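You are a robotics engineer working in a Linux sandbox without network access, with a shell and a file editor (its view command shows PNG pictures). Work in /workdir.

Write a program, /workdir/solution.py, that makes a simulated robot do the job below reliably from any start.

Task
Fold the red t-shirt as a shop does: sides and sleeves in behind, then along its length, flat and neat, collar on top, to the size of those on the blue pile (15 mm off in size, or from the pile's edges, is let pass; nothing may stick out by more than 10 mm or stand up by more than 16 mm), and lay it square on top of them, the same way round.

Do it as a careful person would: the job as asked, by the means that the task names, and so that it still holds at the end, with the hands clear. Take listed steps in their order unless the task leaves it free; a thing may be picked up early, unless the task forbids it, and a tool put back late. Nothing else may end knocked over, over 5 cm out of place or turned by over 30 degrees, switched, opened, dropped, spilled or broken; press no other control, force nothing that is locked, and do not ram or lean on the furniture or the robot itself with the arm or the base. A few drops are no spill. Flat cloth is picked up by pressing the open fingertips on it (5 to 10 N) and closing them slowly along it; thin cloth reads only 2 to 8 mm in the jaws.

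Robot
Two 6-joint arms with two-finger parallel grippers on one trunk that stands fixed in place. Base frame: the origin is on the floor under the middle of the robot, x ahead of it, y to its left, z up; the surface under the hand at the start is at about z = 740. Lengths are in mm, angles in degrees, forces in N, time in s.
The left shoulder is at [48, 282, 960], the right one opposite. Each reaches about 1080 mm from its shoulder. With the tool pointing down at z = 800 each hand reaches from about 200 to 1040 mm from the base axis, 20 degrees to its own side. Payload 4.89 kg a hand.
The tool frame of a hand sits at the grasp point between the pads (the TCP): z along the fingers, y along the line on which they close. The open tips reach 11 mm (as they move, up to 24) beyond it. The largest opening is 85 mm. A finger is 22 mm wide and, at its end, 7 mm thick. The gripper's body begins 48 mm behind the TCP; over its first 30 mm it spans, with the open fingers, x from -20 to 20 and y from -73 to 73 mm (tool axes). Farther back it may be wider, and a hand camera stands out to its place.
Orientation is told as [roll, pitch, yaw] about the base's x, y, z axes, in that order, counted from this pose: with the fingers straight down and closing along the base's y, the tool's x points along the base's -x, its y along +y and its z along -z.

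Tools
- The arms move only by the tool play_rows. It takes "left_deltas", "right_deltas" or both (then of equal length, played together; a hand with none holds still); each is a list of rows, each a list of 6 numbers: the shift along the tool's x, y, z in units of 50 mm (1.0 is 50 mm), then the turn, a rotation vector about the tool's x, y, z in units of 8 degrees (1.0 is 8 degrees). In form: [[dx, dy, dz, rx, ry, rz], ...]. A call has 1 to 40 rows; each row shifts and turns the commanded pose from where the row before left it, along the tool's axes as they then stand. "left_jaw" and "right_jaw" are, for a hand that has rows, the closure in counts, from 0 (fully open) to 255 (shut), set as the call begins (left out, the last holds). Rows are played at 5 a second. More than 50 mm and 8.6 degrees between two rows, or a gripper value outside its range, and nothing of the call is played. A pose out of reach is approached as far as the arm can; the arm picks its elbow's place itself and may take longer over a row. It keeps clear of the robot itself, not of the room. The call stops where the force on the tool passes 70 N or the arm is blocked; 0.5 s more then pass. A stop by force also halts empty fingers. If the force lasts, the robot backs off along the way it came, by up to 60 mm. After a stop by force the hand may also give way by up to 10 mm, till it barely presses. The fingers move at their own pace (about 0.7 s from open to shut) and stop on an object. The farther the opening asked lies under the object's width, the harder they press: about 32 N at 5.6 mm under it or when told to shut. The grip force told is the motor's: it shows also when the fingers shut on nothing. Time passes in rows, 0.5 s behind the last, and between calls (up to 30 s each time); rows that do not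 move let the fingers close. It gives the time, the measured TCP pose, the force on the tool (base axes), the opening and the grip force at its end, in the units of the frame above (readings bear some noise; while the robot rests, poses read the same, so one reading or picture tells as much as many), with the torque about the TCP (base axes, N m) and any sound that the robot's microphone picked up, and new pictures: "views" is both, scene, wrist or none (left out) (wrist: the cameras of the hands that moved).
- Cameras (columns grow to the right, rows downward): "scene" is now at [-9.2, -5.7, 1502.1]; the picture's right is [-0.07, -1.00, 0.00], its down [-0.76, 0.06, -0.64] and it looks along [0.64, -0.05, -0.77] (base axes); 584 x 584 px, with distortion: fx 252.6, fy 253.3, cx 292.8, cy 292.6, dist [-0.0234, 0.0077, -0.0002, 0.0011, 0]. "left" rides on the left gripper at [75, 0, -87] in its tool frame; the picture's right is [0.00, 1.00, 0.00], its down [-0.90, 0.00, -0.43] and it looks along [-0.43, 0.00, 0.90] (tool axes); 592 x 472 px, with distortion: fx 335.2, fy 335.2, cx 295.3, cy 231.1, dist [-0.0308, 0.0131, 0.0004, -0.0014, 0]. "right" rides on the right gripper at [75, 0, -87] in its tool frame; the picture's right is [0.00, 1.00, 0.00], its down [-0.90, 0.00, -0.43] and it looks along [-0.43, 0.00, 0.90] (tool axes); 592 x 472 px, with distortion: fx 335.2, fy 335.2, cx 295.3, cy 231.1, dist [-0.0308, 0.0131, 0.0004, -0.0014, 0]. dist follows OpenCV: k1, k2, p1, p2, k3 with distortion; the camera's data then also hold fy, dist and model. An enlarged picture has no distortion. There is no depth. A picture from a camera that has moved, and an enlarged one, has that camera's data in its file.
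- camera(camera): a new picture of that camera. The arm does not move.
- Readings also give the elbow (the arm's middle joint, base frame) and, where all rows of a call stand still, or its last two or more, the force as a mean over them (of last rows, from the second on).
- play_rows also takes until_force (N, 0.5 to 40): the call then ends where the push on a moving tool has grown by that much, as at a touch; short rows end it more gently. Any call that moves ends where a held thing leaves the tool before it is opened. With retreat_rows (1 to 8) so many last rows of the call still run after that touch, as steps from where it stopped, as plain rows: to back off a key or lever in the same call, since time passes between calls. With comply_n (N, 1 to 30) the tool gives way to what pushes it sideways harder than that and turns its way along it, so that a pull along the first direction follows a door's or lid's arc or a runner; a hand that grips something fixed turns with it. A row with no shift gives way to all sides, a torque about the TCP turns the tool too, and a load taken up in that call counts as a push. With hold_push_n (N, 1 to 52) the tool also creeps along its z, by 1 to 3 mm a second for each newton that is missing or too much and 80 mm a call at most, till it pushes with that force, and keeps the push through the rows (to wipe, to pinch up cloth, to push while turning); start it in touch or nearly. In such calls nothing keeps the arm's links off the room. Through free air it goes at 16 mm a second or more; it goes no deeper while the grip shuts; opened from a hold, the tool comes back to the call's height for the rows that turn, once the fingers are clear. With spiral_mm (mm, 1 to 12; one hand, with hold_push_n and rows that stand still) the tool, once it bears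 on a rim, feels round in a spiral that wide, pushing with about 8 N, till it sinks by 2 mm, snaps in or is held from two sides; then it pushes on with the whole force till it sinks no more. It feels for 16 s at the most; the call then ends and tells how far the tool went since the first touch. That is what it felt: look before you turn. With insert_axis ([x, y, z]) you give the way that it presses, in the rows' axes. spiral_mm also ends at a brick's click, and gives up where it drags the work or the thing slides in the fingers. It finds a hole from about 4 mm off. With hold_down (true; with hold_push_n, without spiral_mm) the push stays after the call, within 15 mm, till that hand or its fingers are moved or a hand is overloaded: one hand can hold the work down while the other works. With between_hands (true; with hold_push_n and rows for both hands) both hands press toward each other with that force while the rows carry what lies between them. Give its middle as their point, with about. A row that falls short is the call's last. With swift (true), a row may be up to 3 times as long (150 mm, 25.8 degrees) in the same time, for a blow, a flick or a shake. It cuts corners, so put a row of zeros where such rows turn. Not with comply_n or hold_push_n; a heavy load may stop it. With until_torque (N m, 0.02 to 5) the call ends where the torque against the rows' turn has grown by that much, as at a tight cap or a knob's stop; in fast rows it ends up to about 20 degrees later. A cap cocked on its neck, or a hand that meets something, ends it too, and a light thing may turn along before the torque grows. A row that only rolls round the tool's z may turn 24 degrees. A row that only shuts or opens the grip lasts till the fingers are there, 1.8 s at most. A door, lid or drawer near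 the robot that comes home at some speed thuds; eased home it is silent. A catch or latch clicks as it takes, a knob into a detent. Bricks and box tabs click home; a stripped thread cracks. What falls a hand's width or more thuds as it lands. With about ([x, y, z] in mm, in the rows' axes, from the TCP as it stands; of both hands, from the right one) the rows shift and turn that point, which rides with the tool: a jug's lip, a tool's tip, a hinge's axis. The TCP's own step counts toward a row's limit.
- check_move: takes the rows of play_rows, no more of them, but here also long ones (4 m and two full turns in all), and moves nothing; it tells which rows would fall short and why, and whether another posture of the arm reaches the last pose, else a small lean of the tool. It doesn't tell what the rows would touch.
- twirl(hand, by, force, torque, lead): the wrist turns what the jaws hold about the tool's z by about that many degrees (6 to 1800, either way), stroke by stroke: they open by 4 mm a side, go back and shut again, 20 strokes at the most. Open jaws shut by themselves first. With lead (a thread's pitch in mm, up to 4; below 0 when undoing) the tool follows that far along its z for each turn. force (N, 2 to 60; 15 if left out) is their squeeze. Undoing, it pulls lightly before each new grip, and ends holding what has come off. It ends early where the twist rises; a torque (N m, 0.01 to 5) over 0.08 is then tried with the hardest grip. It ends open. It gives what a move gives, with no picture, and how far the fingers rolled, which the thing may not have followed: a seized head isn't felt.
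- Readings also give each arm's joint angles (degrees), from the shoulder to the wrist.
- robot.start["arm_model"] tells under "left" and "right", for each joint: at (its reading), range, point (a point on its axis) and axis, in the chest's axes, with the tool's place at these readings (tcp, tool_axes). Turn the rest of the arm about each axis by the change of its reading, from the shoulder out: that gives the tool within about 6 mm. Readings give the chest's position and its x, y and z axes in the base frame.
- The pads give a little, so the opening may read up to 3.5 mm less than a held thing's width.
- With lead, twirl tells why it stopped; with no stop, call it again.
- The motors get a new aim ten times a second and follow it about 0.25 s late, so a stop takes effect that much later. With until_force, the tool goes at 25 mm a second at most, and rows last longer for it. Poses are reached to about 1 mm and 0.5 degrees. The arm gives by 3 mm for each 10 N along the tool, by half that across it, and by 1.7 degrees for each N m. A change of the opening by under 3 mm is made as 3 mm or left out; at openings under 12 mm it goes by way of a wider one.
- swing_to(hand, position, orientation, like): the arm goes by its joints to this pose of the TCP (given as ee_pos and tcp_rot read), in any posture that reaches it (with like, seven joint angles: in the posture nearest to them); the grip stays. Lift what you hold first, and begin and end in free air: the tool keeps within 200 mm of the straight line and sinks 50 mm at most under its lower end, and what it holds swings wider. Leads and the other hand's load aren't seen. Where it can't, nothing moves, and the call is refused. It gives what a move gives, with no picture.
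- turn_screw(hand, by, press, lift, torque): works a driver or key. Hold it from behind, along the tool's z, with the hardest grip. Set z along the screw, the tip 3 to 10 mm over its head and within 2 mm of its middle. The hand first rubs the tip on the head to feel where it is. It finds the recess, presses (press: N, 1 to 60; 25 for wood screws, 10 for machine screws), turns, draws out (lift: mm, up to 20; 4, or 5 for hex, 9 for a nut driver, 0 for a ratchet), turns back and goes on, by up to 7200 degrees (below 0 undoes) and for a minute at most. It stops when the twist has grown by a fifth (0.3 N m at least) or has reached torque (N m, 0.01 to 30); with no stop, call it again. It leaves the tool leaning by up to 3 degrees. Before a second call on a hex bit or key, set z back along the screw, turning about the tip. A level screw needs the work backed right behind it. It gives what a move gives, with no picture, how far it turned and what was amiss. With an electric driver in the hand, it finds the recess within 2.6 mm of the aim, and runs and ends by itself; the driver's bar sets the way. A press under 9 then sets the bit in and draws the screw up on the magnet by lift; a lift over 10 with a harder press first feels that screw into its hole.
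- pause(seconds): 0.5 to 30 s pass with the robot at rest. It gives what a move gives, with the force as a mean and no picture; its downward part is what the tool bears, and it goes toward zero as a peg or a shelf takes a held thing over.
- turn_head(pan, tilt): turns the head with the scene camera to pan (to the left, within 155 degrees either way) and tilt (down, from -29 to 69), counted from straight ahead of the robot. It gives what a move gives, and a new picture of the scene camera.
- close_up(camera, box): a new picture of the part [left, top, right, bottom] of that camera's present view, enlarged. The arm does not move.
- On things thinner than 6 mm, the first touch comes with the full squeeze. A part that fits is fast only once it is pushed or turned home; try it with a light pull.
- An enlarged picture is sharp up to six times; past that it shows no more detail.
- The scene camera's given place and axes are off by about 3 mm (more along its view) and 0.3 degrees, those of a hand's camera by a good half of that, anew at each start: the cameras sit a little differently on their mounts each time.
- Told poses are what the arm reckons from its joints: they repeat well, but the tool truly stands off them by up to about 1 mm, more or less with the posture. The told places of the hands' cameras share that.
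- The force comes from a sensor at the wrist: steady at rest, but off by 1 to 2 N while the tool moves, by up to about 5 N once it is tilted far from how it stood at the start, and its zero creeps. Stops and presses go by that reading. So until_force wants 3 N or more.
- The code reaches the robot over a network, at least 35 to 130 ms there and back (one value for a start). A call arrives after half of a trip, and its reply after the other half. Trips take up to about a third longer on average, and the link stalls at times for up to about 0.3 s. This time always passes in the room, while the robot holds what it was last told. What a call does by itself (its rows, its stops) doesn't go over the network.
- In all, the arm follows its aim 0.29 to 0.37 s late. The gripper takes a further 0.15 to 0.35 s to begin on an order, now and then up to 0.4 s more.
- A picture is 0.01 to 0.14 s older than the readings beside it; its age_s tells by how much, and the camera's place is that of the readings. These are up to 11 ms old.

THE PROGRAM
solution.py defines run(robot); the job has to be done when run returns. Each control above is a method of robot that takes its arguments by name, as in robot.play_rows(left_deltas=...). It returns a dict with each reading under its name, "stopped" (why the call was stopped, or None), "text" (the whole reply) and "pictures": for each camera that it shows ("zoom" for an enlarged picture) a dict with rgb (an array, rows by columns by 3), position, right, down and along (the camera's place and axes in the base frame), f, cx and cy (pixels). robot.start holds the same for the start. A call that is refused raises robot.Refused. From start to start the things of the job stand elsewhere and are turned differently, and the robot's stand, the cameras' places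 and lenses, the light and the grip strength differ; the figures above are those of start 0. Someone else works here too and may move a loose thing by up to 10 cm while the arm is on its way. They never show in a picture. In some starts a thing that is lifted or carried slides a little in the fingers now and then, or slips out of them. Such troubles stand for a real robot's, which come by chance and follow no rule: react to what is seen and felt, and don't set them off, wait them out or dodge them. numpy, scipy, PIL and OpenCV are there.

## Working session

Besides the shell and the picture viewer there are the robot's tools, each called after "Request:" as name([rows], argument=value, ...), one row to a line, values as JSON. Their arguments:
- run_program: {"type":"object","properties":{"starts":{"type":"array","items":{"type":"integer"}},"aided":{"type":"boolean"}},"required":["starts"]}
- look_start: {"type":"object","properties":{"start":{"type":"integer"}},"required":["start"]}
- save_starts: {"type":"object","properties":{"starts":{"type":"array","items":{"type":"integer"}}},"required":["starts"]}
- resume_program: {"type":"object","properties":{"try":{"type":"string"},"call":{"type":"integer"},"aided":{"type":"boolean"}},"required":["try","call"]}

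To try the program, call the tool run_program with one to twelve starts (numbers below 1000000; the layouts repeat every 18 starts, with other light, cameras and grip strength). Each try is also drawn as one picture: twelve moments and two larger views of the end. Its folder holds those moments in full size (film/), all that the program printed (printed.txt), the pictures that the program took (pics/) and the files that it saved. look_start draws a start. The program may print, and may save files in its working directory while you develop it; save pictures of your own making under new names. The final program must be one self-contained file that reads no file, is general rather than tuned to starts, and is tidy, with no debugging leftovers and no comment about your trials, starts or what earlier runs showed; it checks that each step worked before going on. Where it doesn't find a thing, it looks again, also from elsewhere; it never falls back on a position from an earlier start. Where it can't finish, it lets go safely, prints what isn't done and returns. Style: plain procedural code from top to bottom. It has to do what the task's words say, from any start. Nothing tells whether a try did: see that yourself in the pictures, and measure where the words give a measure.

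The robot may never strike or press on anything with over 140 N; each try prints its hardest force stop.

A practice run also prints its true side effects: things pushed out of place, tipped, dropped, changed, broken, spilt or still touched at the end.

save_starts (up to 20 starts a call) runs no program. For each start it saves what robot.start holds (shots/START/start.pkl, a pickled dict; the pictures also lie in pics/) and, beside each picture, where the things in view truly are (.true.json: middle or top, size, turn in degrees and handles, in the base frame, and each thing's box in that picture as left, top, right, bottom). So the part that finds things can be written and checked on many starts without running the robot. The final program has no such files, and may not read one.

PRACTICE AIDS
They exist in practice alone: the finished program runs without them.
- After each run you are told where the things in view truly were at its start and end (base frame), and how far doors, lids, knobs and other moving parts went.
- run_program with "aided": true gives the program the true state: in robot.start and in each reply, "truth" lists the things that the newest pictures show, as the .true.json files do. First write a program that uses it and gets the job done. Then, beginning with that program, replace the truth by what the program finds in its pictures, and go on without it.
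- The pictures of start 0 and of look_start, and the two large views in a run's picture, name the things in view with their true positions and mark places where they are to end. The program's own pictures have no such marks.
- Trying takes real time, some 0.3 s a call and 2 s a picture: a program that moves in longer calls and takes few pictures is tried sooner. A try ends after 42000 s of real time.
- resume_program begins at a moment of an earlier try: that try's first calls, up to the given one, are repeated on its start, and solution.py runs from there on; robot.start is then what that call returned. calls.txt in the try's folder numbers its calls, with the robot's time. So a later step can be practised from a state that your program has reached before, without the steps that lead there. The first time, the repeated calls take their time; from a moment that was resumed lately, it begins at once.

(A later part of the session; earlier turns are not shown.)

Request:
run_program(starts=[224,225,226,227,228,229,230,231,232,233,234,235], aided=false)

```text
start 224: the program ran to its end; ended at 84 s after 41 calls; force stops 0; side effects: none; picture: runs/018_start224/film.png
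truly, at the start (base frame, mm): red t-shirt middle [715.0, -15.0, 742.0], its own corners (two of the hem, then the upper outer ends) [[510.0, 136.0, 742.0], [510.0, -165.0, 743.0], [816.0, -245.0, 743.0], [816.0, 216.0, 743.0]], the middle of its top edge [895.0, -15.0, 742.0], 100% lying open; folded blue t-shirt middle [599.0, -283.0, 770.0], turned -86.0 degrees; folded blue t-shirt middle [604.0, -276.0, 750.0], turned -89.0 degrees; green knob middle [744.0, -485.0, 755.0], turned -90.0 degrees; yellow knob middle [682.0, -485.0, 755.0], turned -90.0 degrees; pink knob middle [620.0, -485.0, 755.0], turned -90.0 degrees; thumb nut middle [815.0, -485.0, 749.0], turned -90.0 degrees; thumb nut middle [877.0, -485.0, 749.0], turned -90.0 degrees; pink napkin middle [617.0, 420.0, 746.0], its own corners [[503.0, 511.0, 744.0], [516.0, 268.0, 753.0], [619.0, 494.0, 745.0], [752.0, 526.0, 744.0]], 66% lying open; heart ring middle [625.0, -595.0, 758.0], turned -78.0 degrees; napkin tray middle [900.0, 430.0, 749.0], turned -90.0 degrees; onigiri press base middle [750.0, -680.0, 797.0], turned -90.0 degrees; triangle ring middle [629.0, -680.0, 758.0], turned -99.0 degrees
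truly, at the end (base frame, mm): red t-shirt middle [591.0, -282.0, 792.0], its own corners (two of the hem, then the upper outer ends) [[656.0, -257.0, 792.0], [671.0, -293.0, 792.0], [643.0, -266.0, 794.0], [636.0, -299.0, 798.0]], the middle of its top edge [691.0, -272.0, 782.0], 30% lying open; folded blue t-shirt middle [599.0, -283.0, 770.0], turned -86.0 degrees; folded blue t-shirt middle [604.0, -277.0, 750.0], turned -89.0 degrees; yellow knob middle [682.0, -485.0, 755.0], turned -90.0 degrees; pink knob middle [620.0, -485.0, 755.0], turned -90.0 degrees; green knob middle [744.0, -485.0, 755.0], turned -90.0 degrees; thumb nut middle [815.0, -485.0, 749.0], turned -90.0 degrees; heart ring middle [625.0, -595.0, 758.0], turned -78.0 degrees; thumb nut middle [877.0, -485.0, 749.0], turned -90.0 degrees; pink napkin middle [617.0, 420.0, 746.0], its own corners [[503.0, 511.0, 744.0], [516.0, 268.0, 753.0], [619.0, 494.0, 745.0], [752.0, 526.0, 744.0]], 66% lying open
Done: the shirt lies folded, 200 x 190 mm on a pile of 198 x 180 mm, edges within 7 mm, hump 4 mm.

start 225: the program ran to its end; ended at 89 s after 41 calls; force stops 0; side effects: none; picture: runs/018_start225/film.png
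truly, at the start (base frame, mm): red t-shirt middle [615.0, -65.0, 742.0], its own corners (two of the hem, then the upper outer ends) [[410.0, 86.0, 742.0], [410.0, -216.0, 743.0], [716.0, -295.0, 743.0], [716.0, 165.0, 743.0]], the middle of its top edge [795.0, -65.0, 742.0], 100% lying open; folded blue t-shirt middle [498.0, -340.0, 770.0], turned -98.0 degrees; folded blue t-shirt middle [504.0, -335.0, 750.0], turned -100.0 degrees; yellow knob middle [582.0, -535.0, 755.0], turned -90.0 degrees; green knob middle [644.0, -535.0, 755.0], turned -90.0 degrees; pink knob middle [520.0, -535.0, 755.0], turned -90.0 degrees; thumb nut middle [715.0, -535.0, 749.0], turned -90.0 degrees; pink napkin middle [517.0, 370.0, 746.0], its own corners [[403.0, 461.0, 744.0], [416.0, 217.0, 753.0], [519.0, 444.0, 745.0], [652.0, 476.0, 744.0]], 66% lying open; thumb nut middle [777.0, -535.0, 749.0], turned -90.0 degrees; napkin tray middle [800.0, 380.0, 749.0], turned -90.0 degrees; heart ring middle [525.0, -645.0, 758.0], turned -78.0 degrees
truly, at the end (base frame, mm): red t-shirt middle [492.0, -341.0, 792.0], its own corners (two of the hem, then the upper outer ends) [[584.0, -315.0, 792.0], [559.0, -373.0, 790.0], [546.0, -344.0, 787.0], [534.0, -366.0, 802.0]], the middle of its top edge [591.0, -352.0, 782.0], 30% lying open; folded blue t-shirt middle [497.0, -339.0, 770.0], turned -98.0 degrees; folded blue t-shirt middle [504.0, -333.0, 750.0], turned -100.0 degrees; yellow knob middle [582.0, -535.0, 755.0], turned -90.0 degrees; pink knob middle [520.0, -535.0, 755.0], turned -90.0 degrees; green knob middle [644.0, -535.0, 755.0], turned -90.0 degrees; thumb nut middle [715.0, -535.0, 749.0], turned -90.0 degrees; heart ring middle [525.0, -645.0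, 758.0], turned -78.0 degrees; thumb nut middle [777.0, -535.0, 749.0], turned -90.0 degrees; pink napkin middle [517.0, 370.0, 746.0], its own corners [[403.0, 461.0, 744.0], [416.0, 217.0, 753.0], [519.0, 444.0, 745.0], [652.0, 476.0, 744.0]], 66% lying open; triangle ring middle [529.0, -731.0, 758.0], turned -99.0 degrees
Done: the shirt lies folded, 200 x 184 mm on a pile of 199 x 179 mm, edges within 5 mm, hump 6 mm.

start 226: the program ran to its end; ended at 83 s after 41 calls; force stops 0; side effects: none; picture: runs/018_start226/film.png
truly, at the start (base frame, mm): red t-shirt middle [665.0, -65.0, 742.0], its own corners (two of the hem, then the upper outer ends) [[460.0, 86.0, 742.0], [460.0, -215.0, 743.0], [766.0, -295.0, 743.0], [766.0, 166.0, 743.0]], the middle of its top edge [845.0, -65.0, 742.0], 100% lying open; folded blue t-shirt middle [547.0, -323.0, 770.0], turned -88.0 degrees; folded blue t-shirt middle [552.0, -316.0, 750.0], turned -91.0 degrees; yellow knob middle [632.0, -535.0, 755.0], turned -90.0 degrees; green knob middle [694.0, -535.0, 755.0], turned -90.0 degrees; pink knob middle [570.0, -535.0, 755.0], turned -90.0 degrees; thumb nut middle [765.0, -535.0, 749.0], turned -90.0 degrees; thumb nut middle [827.0, -535.0, 749.0], turned -90.0 degrees; heart ring middle [575.0, -645.0, 758.0], turned -78.0 degrees; pink napkin middle [567.0, 370.0, 746.0], its own corners [[453.0, 461.0, 744.0], [466.0, 218.0, 753.0], [569.0, 444.0, 745.0], [702.0, 476.0, 744.0]], 66% lying open
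truly, at the end (base frame, mm): red t-shirt middle [540.0, -325.0, 791.0], its own corners (two of the hem, then the upper outer ends) [[625.0, -276.0, 791.0], [614.0, -354.0, 788.0], [596.0, -329.0, 791.0], [586.0, -345.0, 796.0]], the middle of its top edge [641.0, -319.0, 782.0], 31% lying open; folded blue t-shirt middle [547.0, -323.0, 770.0], turned -88.0 degrees; folded blue t-shirt middle [552.0, -316.0, 750.0], turned -91.0 degrees; yellow knob middle [632.0, -535.0, 755.0], turned -90.0 degrees; pink knob middle [570.0, -535.0, 755.0], turned -90.0 degrees; green knob middle [694.0, -535.0, 755.0], turned -90.0 degrees; thumb nut middle [765.0, -535.0, 749.0], turned -90.0 degrees; heart ring middle [575.0, -645.0, 758.0], turned -78.0 degrees; thumb nut middle [827.0, -535.0, 749.0], turned -90.0 degrees; pink napkin middle [567.0, 370.0, 746.0], its own corners [[453.0, 461.0, 744.0], [466.0, 218.0, 753.0], [569.0, 444.0, 745.0], [702.0, 476.0, 744.0]], 66% lying open
Done: the shirt lies folded, 204 x 187 mm on a pile of 199 x 180 mm, edges within 7 mm, hump 5 mm.

start 227: the program ran to its end; ended at 81 s after 41 calls; force stops 0; side effects: none; picture: runs/018_start227/film.png
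truly, at the start (base frame, mm): red t-shirt middle [665.0, 85.0, 742.0], its own corners (two of the hem, then the upper outer ends) [[460.0, 236.0, 742.0], [460.0, -66.0, 743.0], [766.0, -145.0, 743.0], [766.0, 315.0, 743.0]], the middle of its top edge [845.0, 85.0, 742.0], 100% lying open; folded blue t-shirt middle [550.0, -176.0, 770.0], turned -83.0 degrees; folded blue t-shirt middle [555.0, -169.0, 750.0], turned -86.0 degrees; green knob middle [694.0, -385.0, 755.0], turned -90.0 degrees; yellow knob middle [632.0, -385.0, 755.0], turned -90.0 degrees; pink napkin middle [567.0, 520.0, 746.0], its own corners [[453.0, 611.0, 744.0], [466.0, 367.0, 753.0], [569.0, 594.0, 745.0], [702.0, 626.0, 744.0]], 66% lying open; pink knob middle [570.0, -385.0, 755.0], turned -90.0 degrees; thumb nut middle [765.0, -385.0, 749.0], turned -90.0 degrees; thumb nut middle [827.0, -385.0, 749.0], turned -90.0 degrees; heart ring middle [575.0, -495.0, 758.0], turned -78.0 degrees
truly, at the end (base frame, mm): red t-shirt middle [543.0, -180.0, 792.0], its own corners (two of the hem, then the upper outer ends) [[621.0, -118.0, 788.0], [607.0, -184.0, 793.0], [601.0, -172.0, 795.0], [590.0, -193.0, 801.0]], the middle of its top edge [647.0, -171.0, 781.0], 30% lying open; folded blue t-shirt middle [547.0, -175.0, 770.0], turned -83.0 degrees; folded blue t-shirt middle [553.0, -169.0, 750.0], turned -86.0 degrees; yellow knob middle [632.0, -385.0, 755.0], turned -90.0 degrees; pink knob middle [570.0, -385.0, 755.0], turned -90.0 degrees; green knob middle [694.0, -385.0, 755.0], turned -90.0 degrees; thumb nut middle [765.0, -385.0, 749.0], turned -90.0 degrees; heart ring middle [575.0, -495.0, 758.0], turned -78.0 degrees; thumb nut middle [827.0, -385.0, 749.0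], turned -90.0 degrees; pink napkin middle [567.0, 520.0, 746.0], its own corners [[453.0, 611.0, 744.0], [466.0, 367.0, 753.0], [569.0, 594.0, 745.0], [702.0, 626.0, 744.0]], 66% lying open
Done: the shirt lies folded, 203 x 187 mm on a pile of 199 x 180 mm, edges within 5 mm, hump 8 mm.

start 228: the program ran to its end; ended at 83 s after 41 calls; force stops 0; side effects: none; picture: runs/018_start228/film.png
truly, at the start (base frame, mm): red t-shirt middle [615.0, -65.0, 742.0], its own corners (two of the hem, then the upper outer ends) [[410.0, 86.0, 742.0], [410.0, -215.0, 743.0], [716.0, -295.0, 743.0], [716.0, 166.0, 743.0]], the middle of its top edge [795.0, -65.0, 742.0], 100% lying open; folded blue t-shirt middle [508.0, -332.0, 770.0], turned -88.0 degrees; folded blue t-shirt middle [513.0, -326.0, 750.0], turned -90.0 degrees; pink napkin middle [517.0, 370.0, 746.0], its own corners [[403.0, 461.0, 744.0], [416.0, 218.0, 753.0], [519.0, 444.0, 745.0], [652.0, 476.0, 744.0]], 66% lying open; green knob middle [644.0, -535.0, 755.0], turned -90.0 degrees; yellow knob middle [582.0, -535.0, 755.0], turned -90.0 degrees; thumb nut middle [715.0, -535.0, 749.0], turned -90.0 degrees; pink knob middle [520.0, -535.0, 755.0], turned -90.0 degrees; napkin tray middle [800.0, 380.0, 749.0], turned -90.0 degrees; thumb nut middle [777.0, -535.0, 749.0], turned -90.0 degrees
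truly, at the end (base frame, mm): red t-shirt middle [499.0, -334.0, 792.0], its own corners (two of the hem, then the upper outer ends) [[568.0, -285.0, 795.0], [570.0, -361.0, 791.0], [553.0, -319.0, 786.0], [545.0, -344.0, 799.0]], the middle of its top edge [603.0, -332.0, 782.0], 30% lying open; folded blue t-shirt middle [508.0, -332.0, 770.0], turned -88.0 degrees; folded blue t-shirt middle [513.0, -326.0, 750.0], turned -90.0 degrees; yellow knob middle [582.0, -535.0, 755.0], turned -90.0 degrees; pink knob middle [520.0, -535.0, 755.0], turned -90.0 degrees; green knob middle [644.0, -535.0, 755.0], turned -90.0 degrees; thumb nut middle [715.0, -535.0, 749.0], turned -90.0 degrees; heart ring middle [525.0, -645.0, 758.0], turned -78.0 degrees; thumb nut middle [777.0, -535.0, 749.0], turned -90.0 degrees; pink napkin middle [517.0, 370.0, 746.0], its own corners [[403.0, 461.0, 744.0], [416.0, 218.0, 753.0], [519.0, 444.0, 745.0], [652.0, 476.0, 744.0]], 66% lying open
Done: the shirt lies folded, 204 x 181 mm on a pile of 199 x 180 mm, edges within 4 mm, hump 7 mm.

start 229: the program ran to its end; ended at 81 s after 41 calls; force stops 0; side effects: none; picture: runs/018_start229/film.png
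truly, at the start (base frame, mm): red t-shirt middle [615.0, -15.0, 742.0], its own corners (two of the hem, then the upper outer ends) [[410.0, 136.0, 742.0], [410.0, -165.0, 743.0], [716.0, -245.0, 743.0], [716.0, 216.0, 743.0]], the middle of its top edge [795.0, -15.0, 742.0], 100% lying open; folded blue t-shirt middle [498.0, -295.0, 770.0], turned -84.0 degrees; folded blue t-shirt middle [503.0, -288.0, 750.0], turned -87.0 degrees; green knob middle [644.0, -485.0, 755.0], turned -90.0 degrees; yellow knob middle [582.0, -485.0, 755.0], turned -90.0 degrees; thumb nut middle [715.0, -485.0, 749.0], turned -90.0 degrees; pink knob middle [520.0, -485.0, 755.0], turned -90.0 degrees; thumb nut middle [777.0, -485.0, 749.0], turned -90.0 degrees; heart ring middle [525.0, -595.0, 758.0], turned -78.0 degrees; pink napkin middle [517.0, 420.0, 746.0], its own corners [[403.0, 511.0, 744.0], [416.0, 268.0, 753.0], [519.0, 494.0, 745.0], [652.0, 526.0, 744.0]], 66% lying open; onigiri press base middle [650.0, -680.0, 797.0], turned -90.0 degrees
truly, at the end (base frame, mm): red t-shirt middle [494.0, -298.0, 791.0], its own corners (two of the hem, then the upper outer ends) [[573.0, -248.0, 791.0], [568.0, -321.0, 791.0], [555.0, -300.0, 790.0], [540.0, -316.0, 793.0]], the middle of its top edge [592.0, -286.0, 782.0], 30% lying open; folded blue t-shirt middle [498.0, -295.0, 770.0], turned -84.0 degrees; folded blue t-shirt middle [503.0, -288.0, 750.0], turned -87.0 degrees; yellow knob middle [582.0, -485.0, 755.0], turned -90.0 degrees; pink knob middle [520.0, -485.0, 755.0], turned -90.0 degrees; green knob middle [644.0, -485.0, 755.0], turned -90.0 degrees; thumb nut middle [715.0, -485.0, 749.0], turned -90.0 degrees; heart ring middle [525.0,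 -595.0, 758.0], turned -78.0 degrees; thumb nut middle [777.0, -485.0, 749.0], turned -90.0 degrees; pink napkin middle [517.0, 420.0, 746.0], its own corners [[403.0, 511.0, 744.0], [416.0, 268.0, 753.0], [519.0, 494.0, 745.0], [652.0, 526.0, 744.0]], 66% lying open
Done: the shirt lies folded, 203 x 188 mm on a pile of 201 x 180 mm, edges within 5 mm, hump 7 mm.

start 230: the program ran to its end; ended at 84 s after 41 calls; force stops 0; side effects: none; picture: runs/018_start230/film.png
truly, at the start (base frame, mm): red t-shirt middle [665.0, 35.0, 742.0], its own corners (two of the hem, then the upper outer ends) [[460.0, 186.0, 742.0], [460.0, -116.0, 743.0], [766.0, -195.0, 743.0], [766.0, 265.0, 743.0]], the middle of its top edge [845.0, 35.0, 742.0], 100% lying open; folded blue t-shirt middle [546.0, -233.0, 770.0], turned -89.0 degrees; folded blue t-shirt middle [552.0, -226.0, 750.0], turned -92.0 degrees; pink knob middle [570.0, -435.0, 755.0], turned -90.0 degrees; yellow knob middle [632.0, -435.0, 755.0], turned -90.0 degrees; green knob middle [694.0, -435.0, 755.0], turned -90.0 degrees; pink napkin middle [567.0, 470.0, 746.0], its own corners [[453.0, 561.0, 744.0], [466.0, 317.0, 753.0], [569.0, 544.0, 745.0], [702.0, 576.0, 744.0]], 66% lying open; thumb nut middle [765.0, -435.0, 749.0], turned -90.0 degrees; heart ring middle [575.0, -545.0, 758.0], turned -78.0 degrees; thumb nut middle [827.0, -435.0, 749.0], turned -90.0 degrees
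truly, at the end (base frame, mm): red t-shirt middle [539.0, -235.0, 793.0], its own corners (two of the hem, then the upper outer ends) [[622.0, -200.0, 794.0], [607.0, -241.0, 796.0], [595.0, -219.0, 790.0], [590.0, -253.0, 806.0]], the middle of its top edge [637.0, -241.0, 782.0], 29% lying open; folded blue t-shirt middle [546.0, -233.0, 770.0], turned -89.0 degrees; folded blue t-shirt middle [552.0, -227.0, 750.0], turned -92.0 degrees; yellow knob middle [632.0, -435.0, 755.0], turned -90.0 degrees; pink knob middle [570.0, -435.0, 755.0], turned -90.0 degrees; green knob middle [694.0, -435.0, 755.0], turned -90.0 degrees; thumb nut middle [765.0, -435.0, 749.0], turned -90.0 degrees; heart ring middle [575.0, -545.0, 758.0], turned -78.0 degrees; thumb nut middle [827.0, -435.0, 749.0], turned -90.0 degrees; pink napkin middle [567.0, 470.0, 746.0], its own corners [[453.0, 561.0, 744.0], [466.0, 317.0, 753.0], [569.0, 544.0, 745.0], [702.0, 576.0, 744.0]], 66% lying open
Done: the shirt lies folded, 198 x 183 mm on a pile of 198 x 179 mm, edges within 3 mm, hump 6 mm.

start 231: the program ran to its end; ended at 82 s after 41 calls; force stops 0; side effects: none; picture: runs/018_start231/film.png
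truly, at the start (base frame, mm): red t-shirt middle [615.0, -15.0, 742.0], its own corners (two of the hem, then the upper outer ends) [[410.0, 136.0, 742.0], [410.0, -166.0, 743.0], [716.0, -245.0, 743.0], [716.0, 215.0, 743.0]], the middle of its top edge [795.0, -15.0, 742.0], 100% lying open; folded blue t-shirt middle [495.0, -287.0, 770.0], turned -100.0 degrees; folded blue t-shirt middle [502.0, -282.0, 750.0], turned -102.0 degrees; green knob middle [644.0, -485.0, 755.0], turned -90.0 degrees; yellow knob middle [582.0, -485.0, 755.0], turned -90.0 degrees; thumb nut middle [715.0, -485.0, 749.0], turned -90.0 degrees; pink knob middle [520.0, -485.0, 755.0], turned -90.0 degrees; pink napkin middle [517.0, 420.0, 746.0], its own corners [[403.0, 511.0, 744.0], [416.0, 267.0, 753.0], [519.0, 494.0, 745.0], [652.0, 526.0, 744.0]], 66% lying open; thumb nut middle [777.0, -485.0, 749.0], turned -90.0 degrees; napkin tray middle [800.0, 430.0, 749.0], turned -90.0 degrees; heart ring middle [525.0, -595.0, 758.0], turned -78.0 degrees
truly, at the end (base frame, mm): red t-shirt middle [490.0, -288.0, 792.0], its own corners (two of the hem, then the upper outer ends) [[566.0, -281.0, 794.0], [565.0, -315.0, 791.0], [548.0, -266.0, 794.0], [529.0, -323.0, 796.0]], the middle of its top edge [589.0, -315.0, 782.0], 30% lying open; folded blue t-shirt middle [495.0, -287.0, 770.0], turned -99.0 degrees; folded blue t-shirt middle [502.0, -282.0, 750.0], turned -102.0 degrees; pink knob middle [520.0, -485.0, 755.0], turned -90.0 degrees; yellow knob middle [582.0, -485.0, 755.0], turned -90.0 degrees; green knob middle [644.0, -485.0, 755.0], turned -90.0 degrees; thumb nut middle [715.0, -485.0, 749.0], turned -90.0 degrees; heart ring middle [525.0, -595.0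, 758.0], turned -78.0 degrees; thumb nut middle [777.0, -485.0, 749.0], turned -90.0 degrees; pink napkin middle [517.0, 420.0, 746.0], its own corners [[403.0, 511.0, 744.0], [416.0, 267.0, 753.0], [519.0, 494.0, 745.0], [652.0, 526.0, 744.0]], 66% lying open; triangle ring middle [529.0, -681.0, 758.0], turned -99.0 degrees
Done: the shirt lies folded, 200 x 185 mm on a pile of 200 x 180 mm, edges within 5 mm, hump 2 mm.

start 232: the program ran to its end; ended at 79 s after 41 calls; force stops 0; side effects: none; picture: runs/018_start232/film.png
truly, at the start (base frame, mm): red t-shirt middle [615.0, -15.0, 742.0], its own corners (two of the hem, then the upper outer ends) [[410.0, 136.0, 742.0], [410.0, -166.0, 743.0], [716.0, -245.0, 743.0], [716.0, 215.0, 743.0]], the middle of its top edge [795.0, -15.0, 742.0], 100% lying open; folded blue t-shirt middle [500.0, -292.0, 770.0], turned -93.0 degrees; folded blue t-shirt middle [505.0, -287.0, 750.0], turned -96.0 degrees; pink knob middle [520.0, -485.0, 755.0], turned -90.0 degrees; yellow knob middle [582.0, -485.0, 755.0], turned -90.0 degrees; green knob middle [644.0, -485.0, 755.0], turned -90.0 degrees; pink napkin middle [517.0, 420.0, 746.0], its own corners [[403.0, 511.0, 744.0], [416.0, 267.0, 753.0], [519.0, 494.0, 745.0], [652.0, 526.0, 744.0]], 66% lying open; thumb nut middle [715.0, -485.0, 749.0], turned -90.0 degrees; heart ring middle [525.0, -595.0, 758.0], turned -78.0 degrees; thumb nut middle [777.0, -485.0, 749.0], turned -90.0 degrees
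truly, at the end (base frame, mm): red t-shirt middle [493.0, -295.0, 792.0], its own corners (two of the hem, then the upper outer ends) [[583.0, -259.0, 791.0], [562.0, -324.0, 791.0], [554.0, -304.0, 795.0], [534.0, -324.0, 797.0]], the middle of its top edge [593.0, -300.0, 782.0], 30% lying open; folded blue t-shirt middle [500.0, -293.0, 770.0], turned -93.0 degrees; folded blue t-shirt middle [506.0, -287.0, 750.0], turned -96.0 degrees; yellow knob middle [582.0, -485.0, 755.0], turned -90.0 degrees; pink knob middle [520.0, -485.0, 755.0], turned -90.0 degrees; green knob middle [644.0, -485.0, 755.0], turned -90.0 degrees; thumb nut middle [715.0, -485.0, 749.0], turned -90.0 degrees; heart ring middle [525.0, -595.0, 758.0], turned -78.0 degrees; thumb nut middle [777.0, -485.0, 749.0], turned -90.0 degrees; pink napkin middle [517.0, 420.0, 746.0], its own corners [[403.0, 511.0, 744.0], [416.0, 267.0, 753.0], [519.0, 494.0, 745.0], [652.0, 526.0, 744.0]], 66% lying open
Done: the shirt lies folded, 201 x 183 mm on a pile of 199 x 180 mm, edges within 4 mm, hump 8 mm.

start 233: the program ran to its end; ended at 81 s after 41 calls; force stops 0; side effects: none; picture: runs/018_start233/film.png
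truly, at the start (base frame, mm): red t-shirt middle [715.0, 35.0, 742.0], its own corners (two of the hem, then the upper outer ends) [[510.0, 186.0, 742.0], [510.0, -116.0, 743.0], [816.0, -195.0, 743.0], [816.0, 265.0, 743.0]], the middle of its top edge [895.0, 35.0, 742.0], 100% lying open; pink napkin middle [617.0, 470.0, 746.0], its own corners [[503.0, 561.0, 744.0], [516.0, 317.0, 753.0], [619.0, 544.0, 745.0], [752.0, 576.0, 744.0]], 66% lying open; folded blue t-shirt middle [613.0, -231.0, 770.0], turned -86.0 degrees; folded blue t-shirt middle [618.0, -224.0, 750.0], turned -89.0 degrees; pink knob middle [620.0, -435.0, 755.0], turned -90.0 degrees; yellow knob middle [682.0, -435.0, 755.0], turned -90.0 degrees; napkin tray middle [900.0, 480.0, 749.0], turned -90.0 degrees; green knob middle [744.0, -435.0, 755.0], turned -90.0 degrees
truly, at the end (base frame, mm): red t-shirt middle [604.0, -233.0, 792.0], its own corners (two of the hem, then the upper outer ends) [[683.0, -198.0, 791.0], [683.0, -248.0, 790.0], [665.0, -214.0, 792.0], [648.0, -263.0, 795.0]], the middle of its top edge [706.0, -228.0, 782.0], 29% lying open; folded blue t-shirt middle [613.0, -230.0, 770.0], turned -86.0 degrees; folded blue t-shirt middle [618.0, -224.0, 750.0], turned -89.0 degrees; yellow knob middle [682.0, -435.0, 755.0], turned -90.0 degrees; pink knob middle [620.0, -435.0, 755.0], turned -90.0 degrees; green knob middle [744.0, -435.0, 755.0], turned -90.0 degrees; thumb nut middle [815.0, -435.0, 749.0], turned -90.0 degrees; thumb nut middle [877.0, -435.0, 749.0], turned -90.0 degrees; heart ring middle [625.0, -545.0, 758.0], turned -78.0 degrees; pink napkin middle [617.0, 470.0, 746.0], its own corners [[503.0, 561.0, 744.0], [516.0, 317.0, 753.0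], [619.0, 544.0, 745.0], [752.0, 576.0, 744.0]], 66% lying open
Done: the shirt lies folded, 203 x 183 mm on a pile of 200 x 180 mm, edges within 2 mm, hump 5 mm.

start 234: the program ran to its end; ended at 88 s after 43 calls; force stops 0; side effects: none; picture: runs/018_start234/film.png
truly, at the start (base frame, mm): red t-shirt middle [615.0, -65.0, 742.0], its own corners (two of the hem, then the upper outer ends) [[410.0, 86.0, 742.0], [410.0, -215.0, 743.0], [716.0, -295.0, 743.0], [716.0, 166.0, 743.0]], the middle of its top edge [795.0, -65.0, 742.0], 100% lying open; folded blue t-shirt middle [504.0, -330.0, 770.0], turned -92.0 degrees; folded blue t-shirt middle [509.0, -324.0, 750.0], turned -95.0 degrees; yellow knob middle [582.0, -535.0, 755.0], turned -90.0 degrees; green knob middle [644.0, -535.0, 755.0], turned -90.0 degrees; pink knob middle [520.0, -535.0, 755.0], turned -90.0 degrees; thumb nut middle [715.0, -535.0, 749.0], turned -90.0 degrees; thumb nut middle [777.0, -535.0, 749.0], turned -90.0 degrees; heart ring middle [525.0, -645.0, 758.0], turned -78.0 degrees; pink napkin middle [517.0, 370.0, 746.0], its own corners [[403.0, 461.0, 744.0], [416.0, 218.0, 753.0], [519.0, 444.0, 745.0], [652.0, 476.0, 744.0]], 66% lying open
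truly, at the end (base frame, mm): red t-shirt middle [495.0, -334.0, 793.0], its own corners (two of the hem, then the upper outer ends) [[582.0, -303.0, 785.0], [560.0, -344.0, 790.0], [543.0, -325.0, 791.0], [538.0, -369.0, 802.0]], the middle of its top edge [600.0, -347.0, 782.0], 29% lying open; folded blue t-shirt middle [503.0, -330.0, 770.0], turned -92.0 degrees; folded blue t-shirt middle [509.0, -324.0, 750.0], turned -95.0 degrees; yellow knob middle [582.0, -535.0, 755.0], turned -90.0 degrees; pink knob middle [520.0, -535.0, 755.0], turned -90.0 degrees; green knob middle [644.0, -535.0, 755.0], turned -90.0 degrees; thumb nut middle [715.0, -535.0, 749.0], turned -90.0 degrees; heart ring middle [525.0, -645.0, 758.0], turned -78.0 degrees; thumb nut middle [777.0, -535.0, 749.0], turned -90.0 degrees; pink napkin middle [517.0, 370.0, 746.0], its own corners [[403.0, 461.0, 744.0], [416.0, 218.0, 753.0], [519.0, 444.0, 745.0], [652.0, 476.0, 744.0]], 66% lying open
Done: the shirt lies folded, 203 x 175 mm on a pile of 199 x 180 mm, edges within 4 mm, hump 6 mm.

start 235: the program ran to its end; ended at 87 s after 43 calls; force stops 0; side effects: none; picture: runs/018_start235/film.png
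truly, at the start (base frame, mm): red t-shirt middle [715.0, 35.0, 742.0], its own corners (two of the hem, then the upper outer ends) [[510.0, 186.0, 742.0], [510.0, -116.0, 743.0], [816.0, -195.0, 743.0], [816.0, 265.0, 743.0]], the middle of its top edge [895.0, 35.0, 742.0], 100% lying open; folded blue t-shirt middle [599.0, -223.0, 770.0], turned -84.0 degrees; folded blue t-shirt middle [604.0, -216.0, 750.0], turned -87.0 degrees; pink napkin middle [617.0, 470.0, 746.0], its own corners [[503.0, 561.0, 744.0], [516.0, 317.0, 753.0], [619.0, 544.0, 745.0], [752.0, 576.0, 744.0]], 66% lying open; yellow knob middle [682.0, -435.0, 755.0], turned -90.0 degrees; green knob middle [744.0, -435.0, 755.0], turned -90.0 degrees; pink knob middle [620.0, -435.0, 755.0], turned -90.0 degrees; thumb nut middle [815.0, -435.0, 749.0], turned -90.0 degrees; thumb nut middle [877.0, -435.0, 749.0], turned -90.0 degrees; napkin tray middle [900.0, 480.0, 749.0], turned -90.0 degrees; heart ring middle [625.0, -545.0, 758.0], turned -78.0 degrees; blue cup lid middle [870.0, 640.0, 755.0], turned -90.0 degrees
truly, at the end (base frame, mm): red t-shirt middle [588.0, -229.0, 793.0], its own corners (two of the hem, then the upper outer ends) [[671.0, -182.0, 785.0], [661.0, -245.0, 788.0], [639.0, -222.0, 792.0], [637.0, -251.0, 799.0]], the middle of its top edge [685.0, -223.0, 782.0], 29% lying open; folded blue t-shirt middle [599.0, -223.0, 770.0], turned -84.0 degrees; folded blue t-shirt middle [604.0, -216.0, 750.0], turned -87.0 degrees; yellow knob middle [682.0, -435.0, 755.0], turned -90.0 degrees; pink knob middle [620.0, -435.0, 755.0], turned -90.0 degrees; green knob middle [744.0, -435.0, 755.0], turned -90.0 degrees; thumb nut middle [815.0, -435.0, 749.0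], turned -90.0 degrees; heart ring middle [625.0, -545.0, 758.0], turned -78.0 degrees; thumb nut middle [877.0, -435.0, 749.0], turned -90.0 degrees; pink napkin middle [617.0, 470.0, 746.0], its own corners [[503.0, 561.0, 744.0], [516.0, 317.0, 753.0], [619.0, 544.0, 745.0], [752.0, 576.0, 744.0]], 66% lying open
Done: the shirt lies folded, 195 x 180 mm on a pile of 199 x 179 mm, edges within 5 mm, hump 6 mm.
```

```bash
cd /workdir && python3 dev/ev2.py 018 && cmp solution.py runs/018_start235/solution.py && echo "solution.py is the program that ran" && for s in 234 235; do ls runs/018_start$s/pics | grep right.png | tr '\n' ' '; echo; done; python3 dev/t29.py 018 | tail -2
```

```text
224 over: collar   4.2 fold  -3.0 left   6.9 right   2.8 | size 200 x 190 | minrect 200 x 190 ang 0.5 | med 16 p99 47 max 48
225 over: collar   3.5 fold  -0.7 left   5.5 right  -0.1 | size 202 x 185 | minrect 202 x 185 ang 0.8 | med 19 p99 28 max 46
226 over: collar   4.5 fold   3.1 left   9.5 right  -1.5 | size 207 x 188 | minrect 206 x 188 ang 0.3 | med 20 p99 27 max 46
227 over: collar   3.2 fold   0.8 left  -0.0 right   6.2 | size 203 x 186 | minrect 203 x 186 ang 0.5 | med 19 p99 48 max 48
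228 over: collar   2.6 fold   5.7 left   2.6 right  -0.4 | size 207 x 182 | minrect 207 x 182 ang -0.0 | med 21 p99 48 max 48
229 over: collar   4.3 fold  -1.8 left   6.3 right   0.4 | size 201 x 187 | minrect 201 x 187 ang 0.3 | med 15 p99 39 max 48
230 over: collar   2.0 fold   1.5 left   2.0 right   1.7 | size 203 x 184 | minrect 202 x 184 ang 1.2 | med 23 p99 47 max 48
231 over: collar   6.8 fold  -2.7 left  -0.0 right   5.9 | size 203 x 186 | minrect 203 x 186 ang 0.6 | med 21 p99 48 max 48
232 over: collar   2.6 fold   0.9 left   2.4 right   1.7 | size 202 x 184 | minrect 202 x 184 ang 0.2 | med 18 p99 37 max 44
233 over: collar   1.0 fold   5.3 left   0.6 right   4.9 | size 205 x 186 | minrect 205 x 185 ang 1.5 | med 21 p99 39 max 47
234 over: collar   5.1 fold   4.8 left  -6.2 right   2.4 | size 209 x 176 | minrect 209 x 176 ang -0.1 | med 23 p99 48 max 48
235 over: collar  -5.3 fold   3.9 left  -1.1 right   1.4 | size 198 x 180 | minrect 199 x 179 ang 1.1 | med 18 p99 45 max 48
solution.py is the program that ran
000_right.png 003_right.png 004_right.png 005_right.png 006_right.png 014_right.png 020_right.png 023_right.png 032_right.png 035_right.png 054_right.png 055_right.png 
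000_right.png 003_right.png 004_right.png 005_right.png 006_right.png 014_right.png 020_right.png 023_right.png 032_right.png 035_right.png 054_right.png 055_right.png Traceback (most recent call last):
  File "/workdir/dev/t29.py", line 13, in <module>
    rough=Box(P,psi,190,170,None); h=height_of(rough,sv)
                                     ~~~~~~~~~^^^^^^^^^^
  File "<string>", line 224, in height_of
  File "<string>", line 224, in <genexpr>
ValueError: setting an array element with a sequence. The requested array has an inhomogeneous shape after 1 dimensions. The detected shape was (6,) + inhomogeneous part.
```

View /workdir/dev/top_018.png

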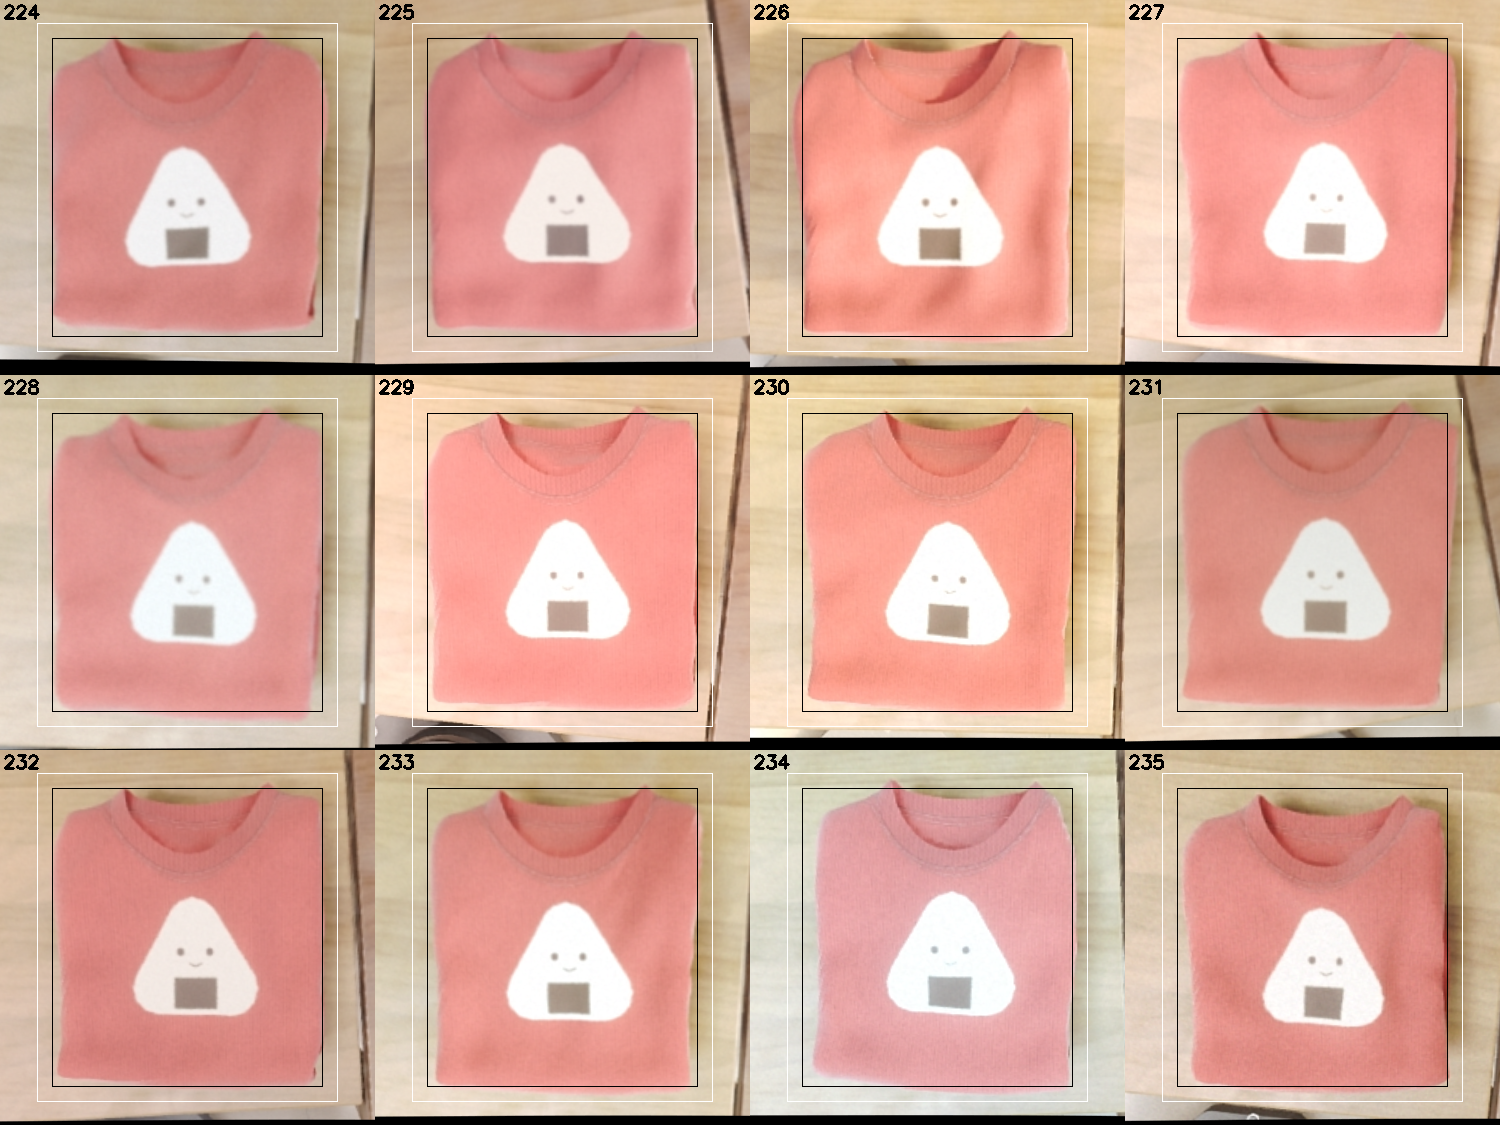

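View /workdir/dev/h_018.png

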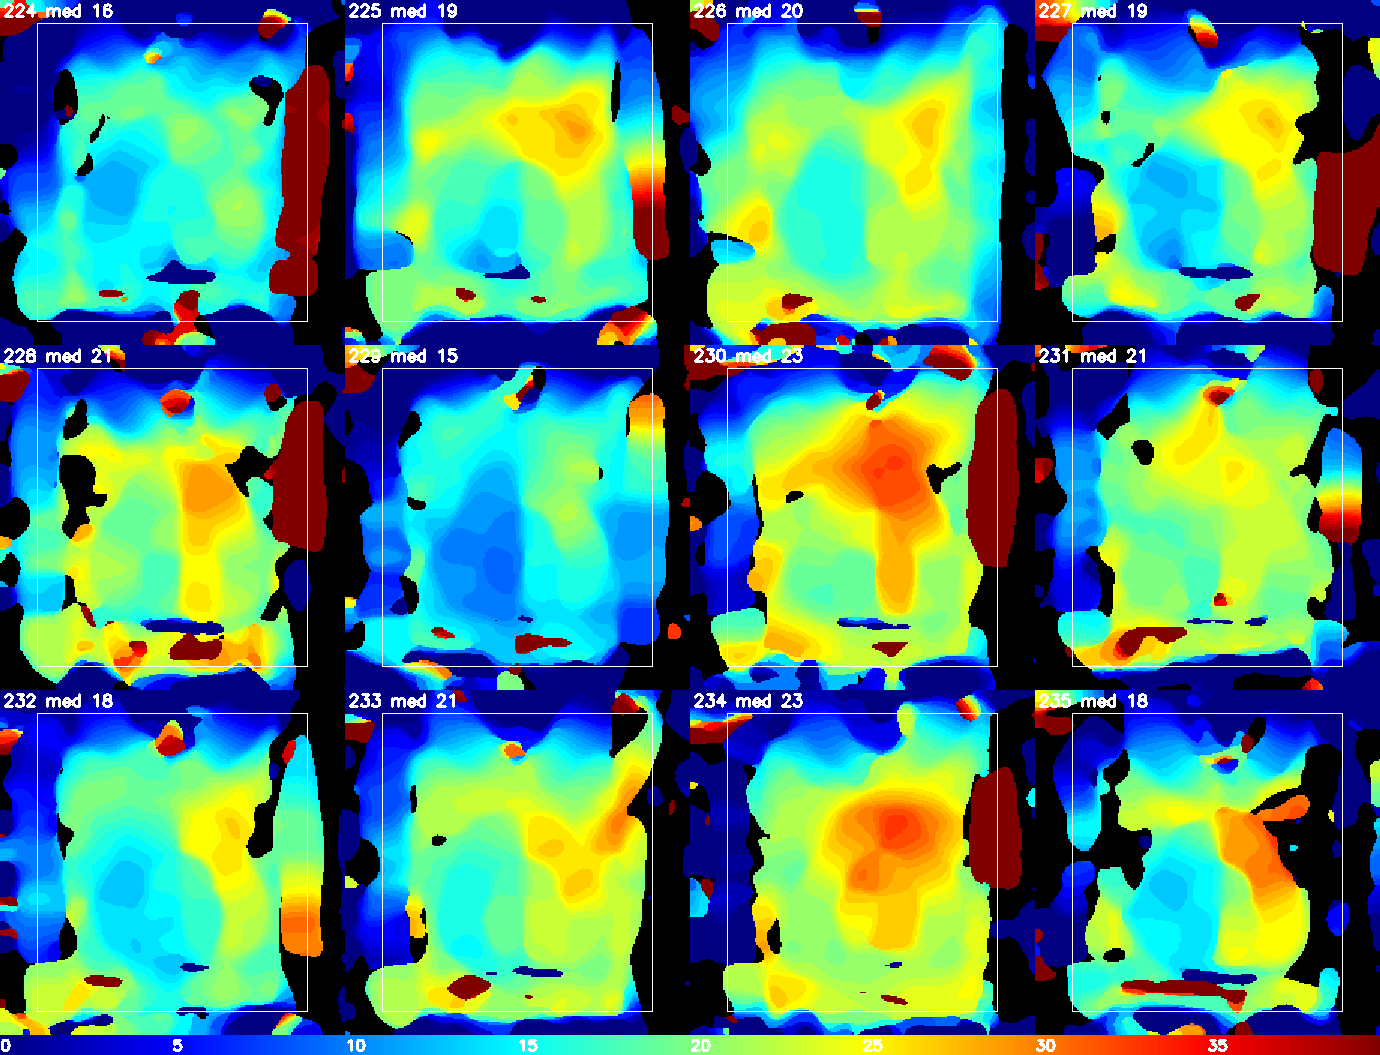

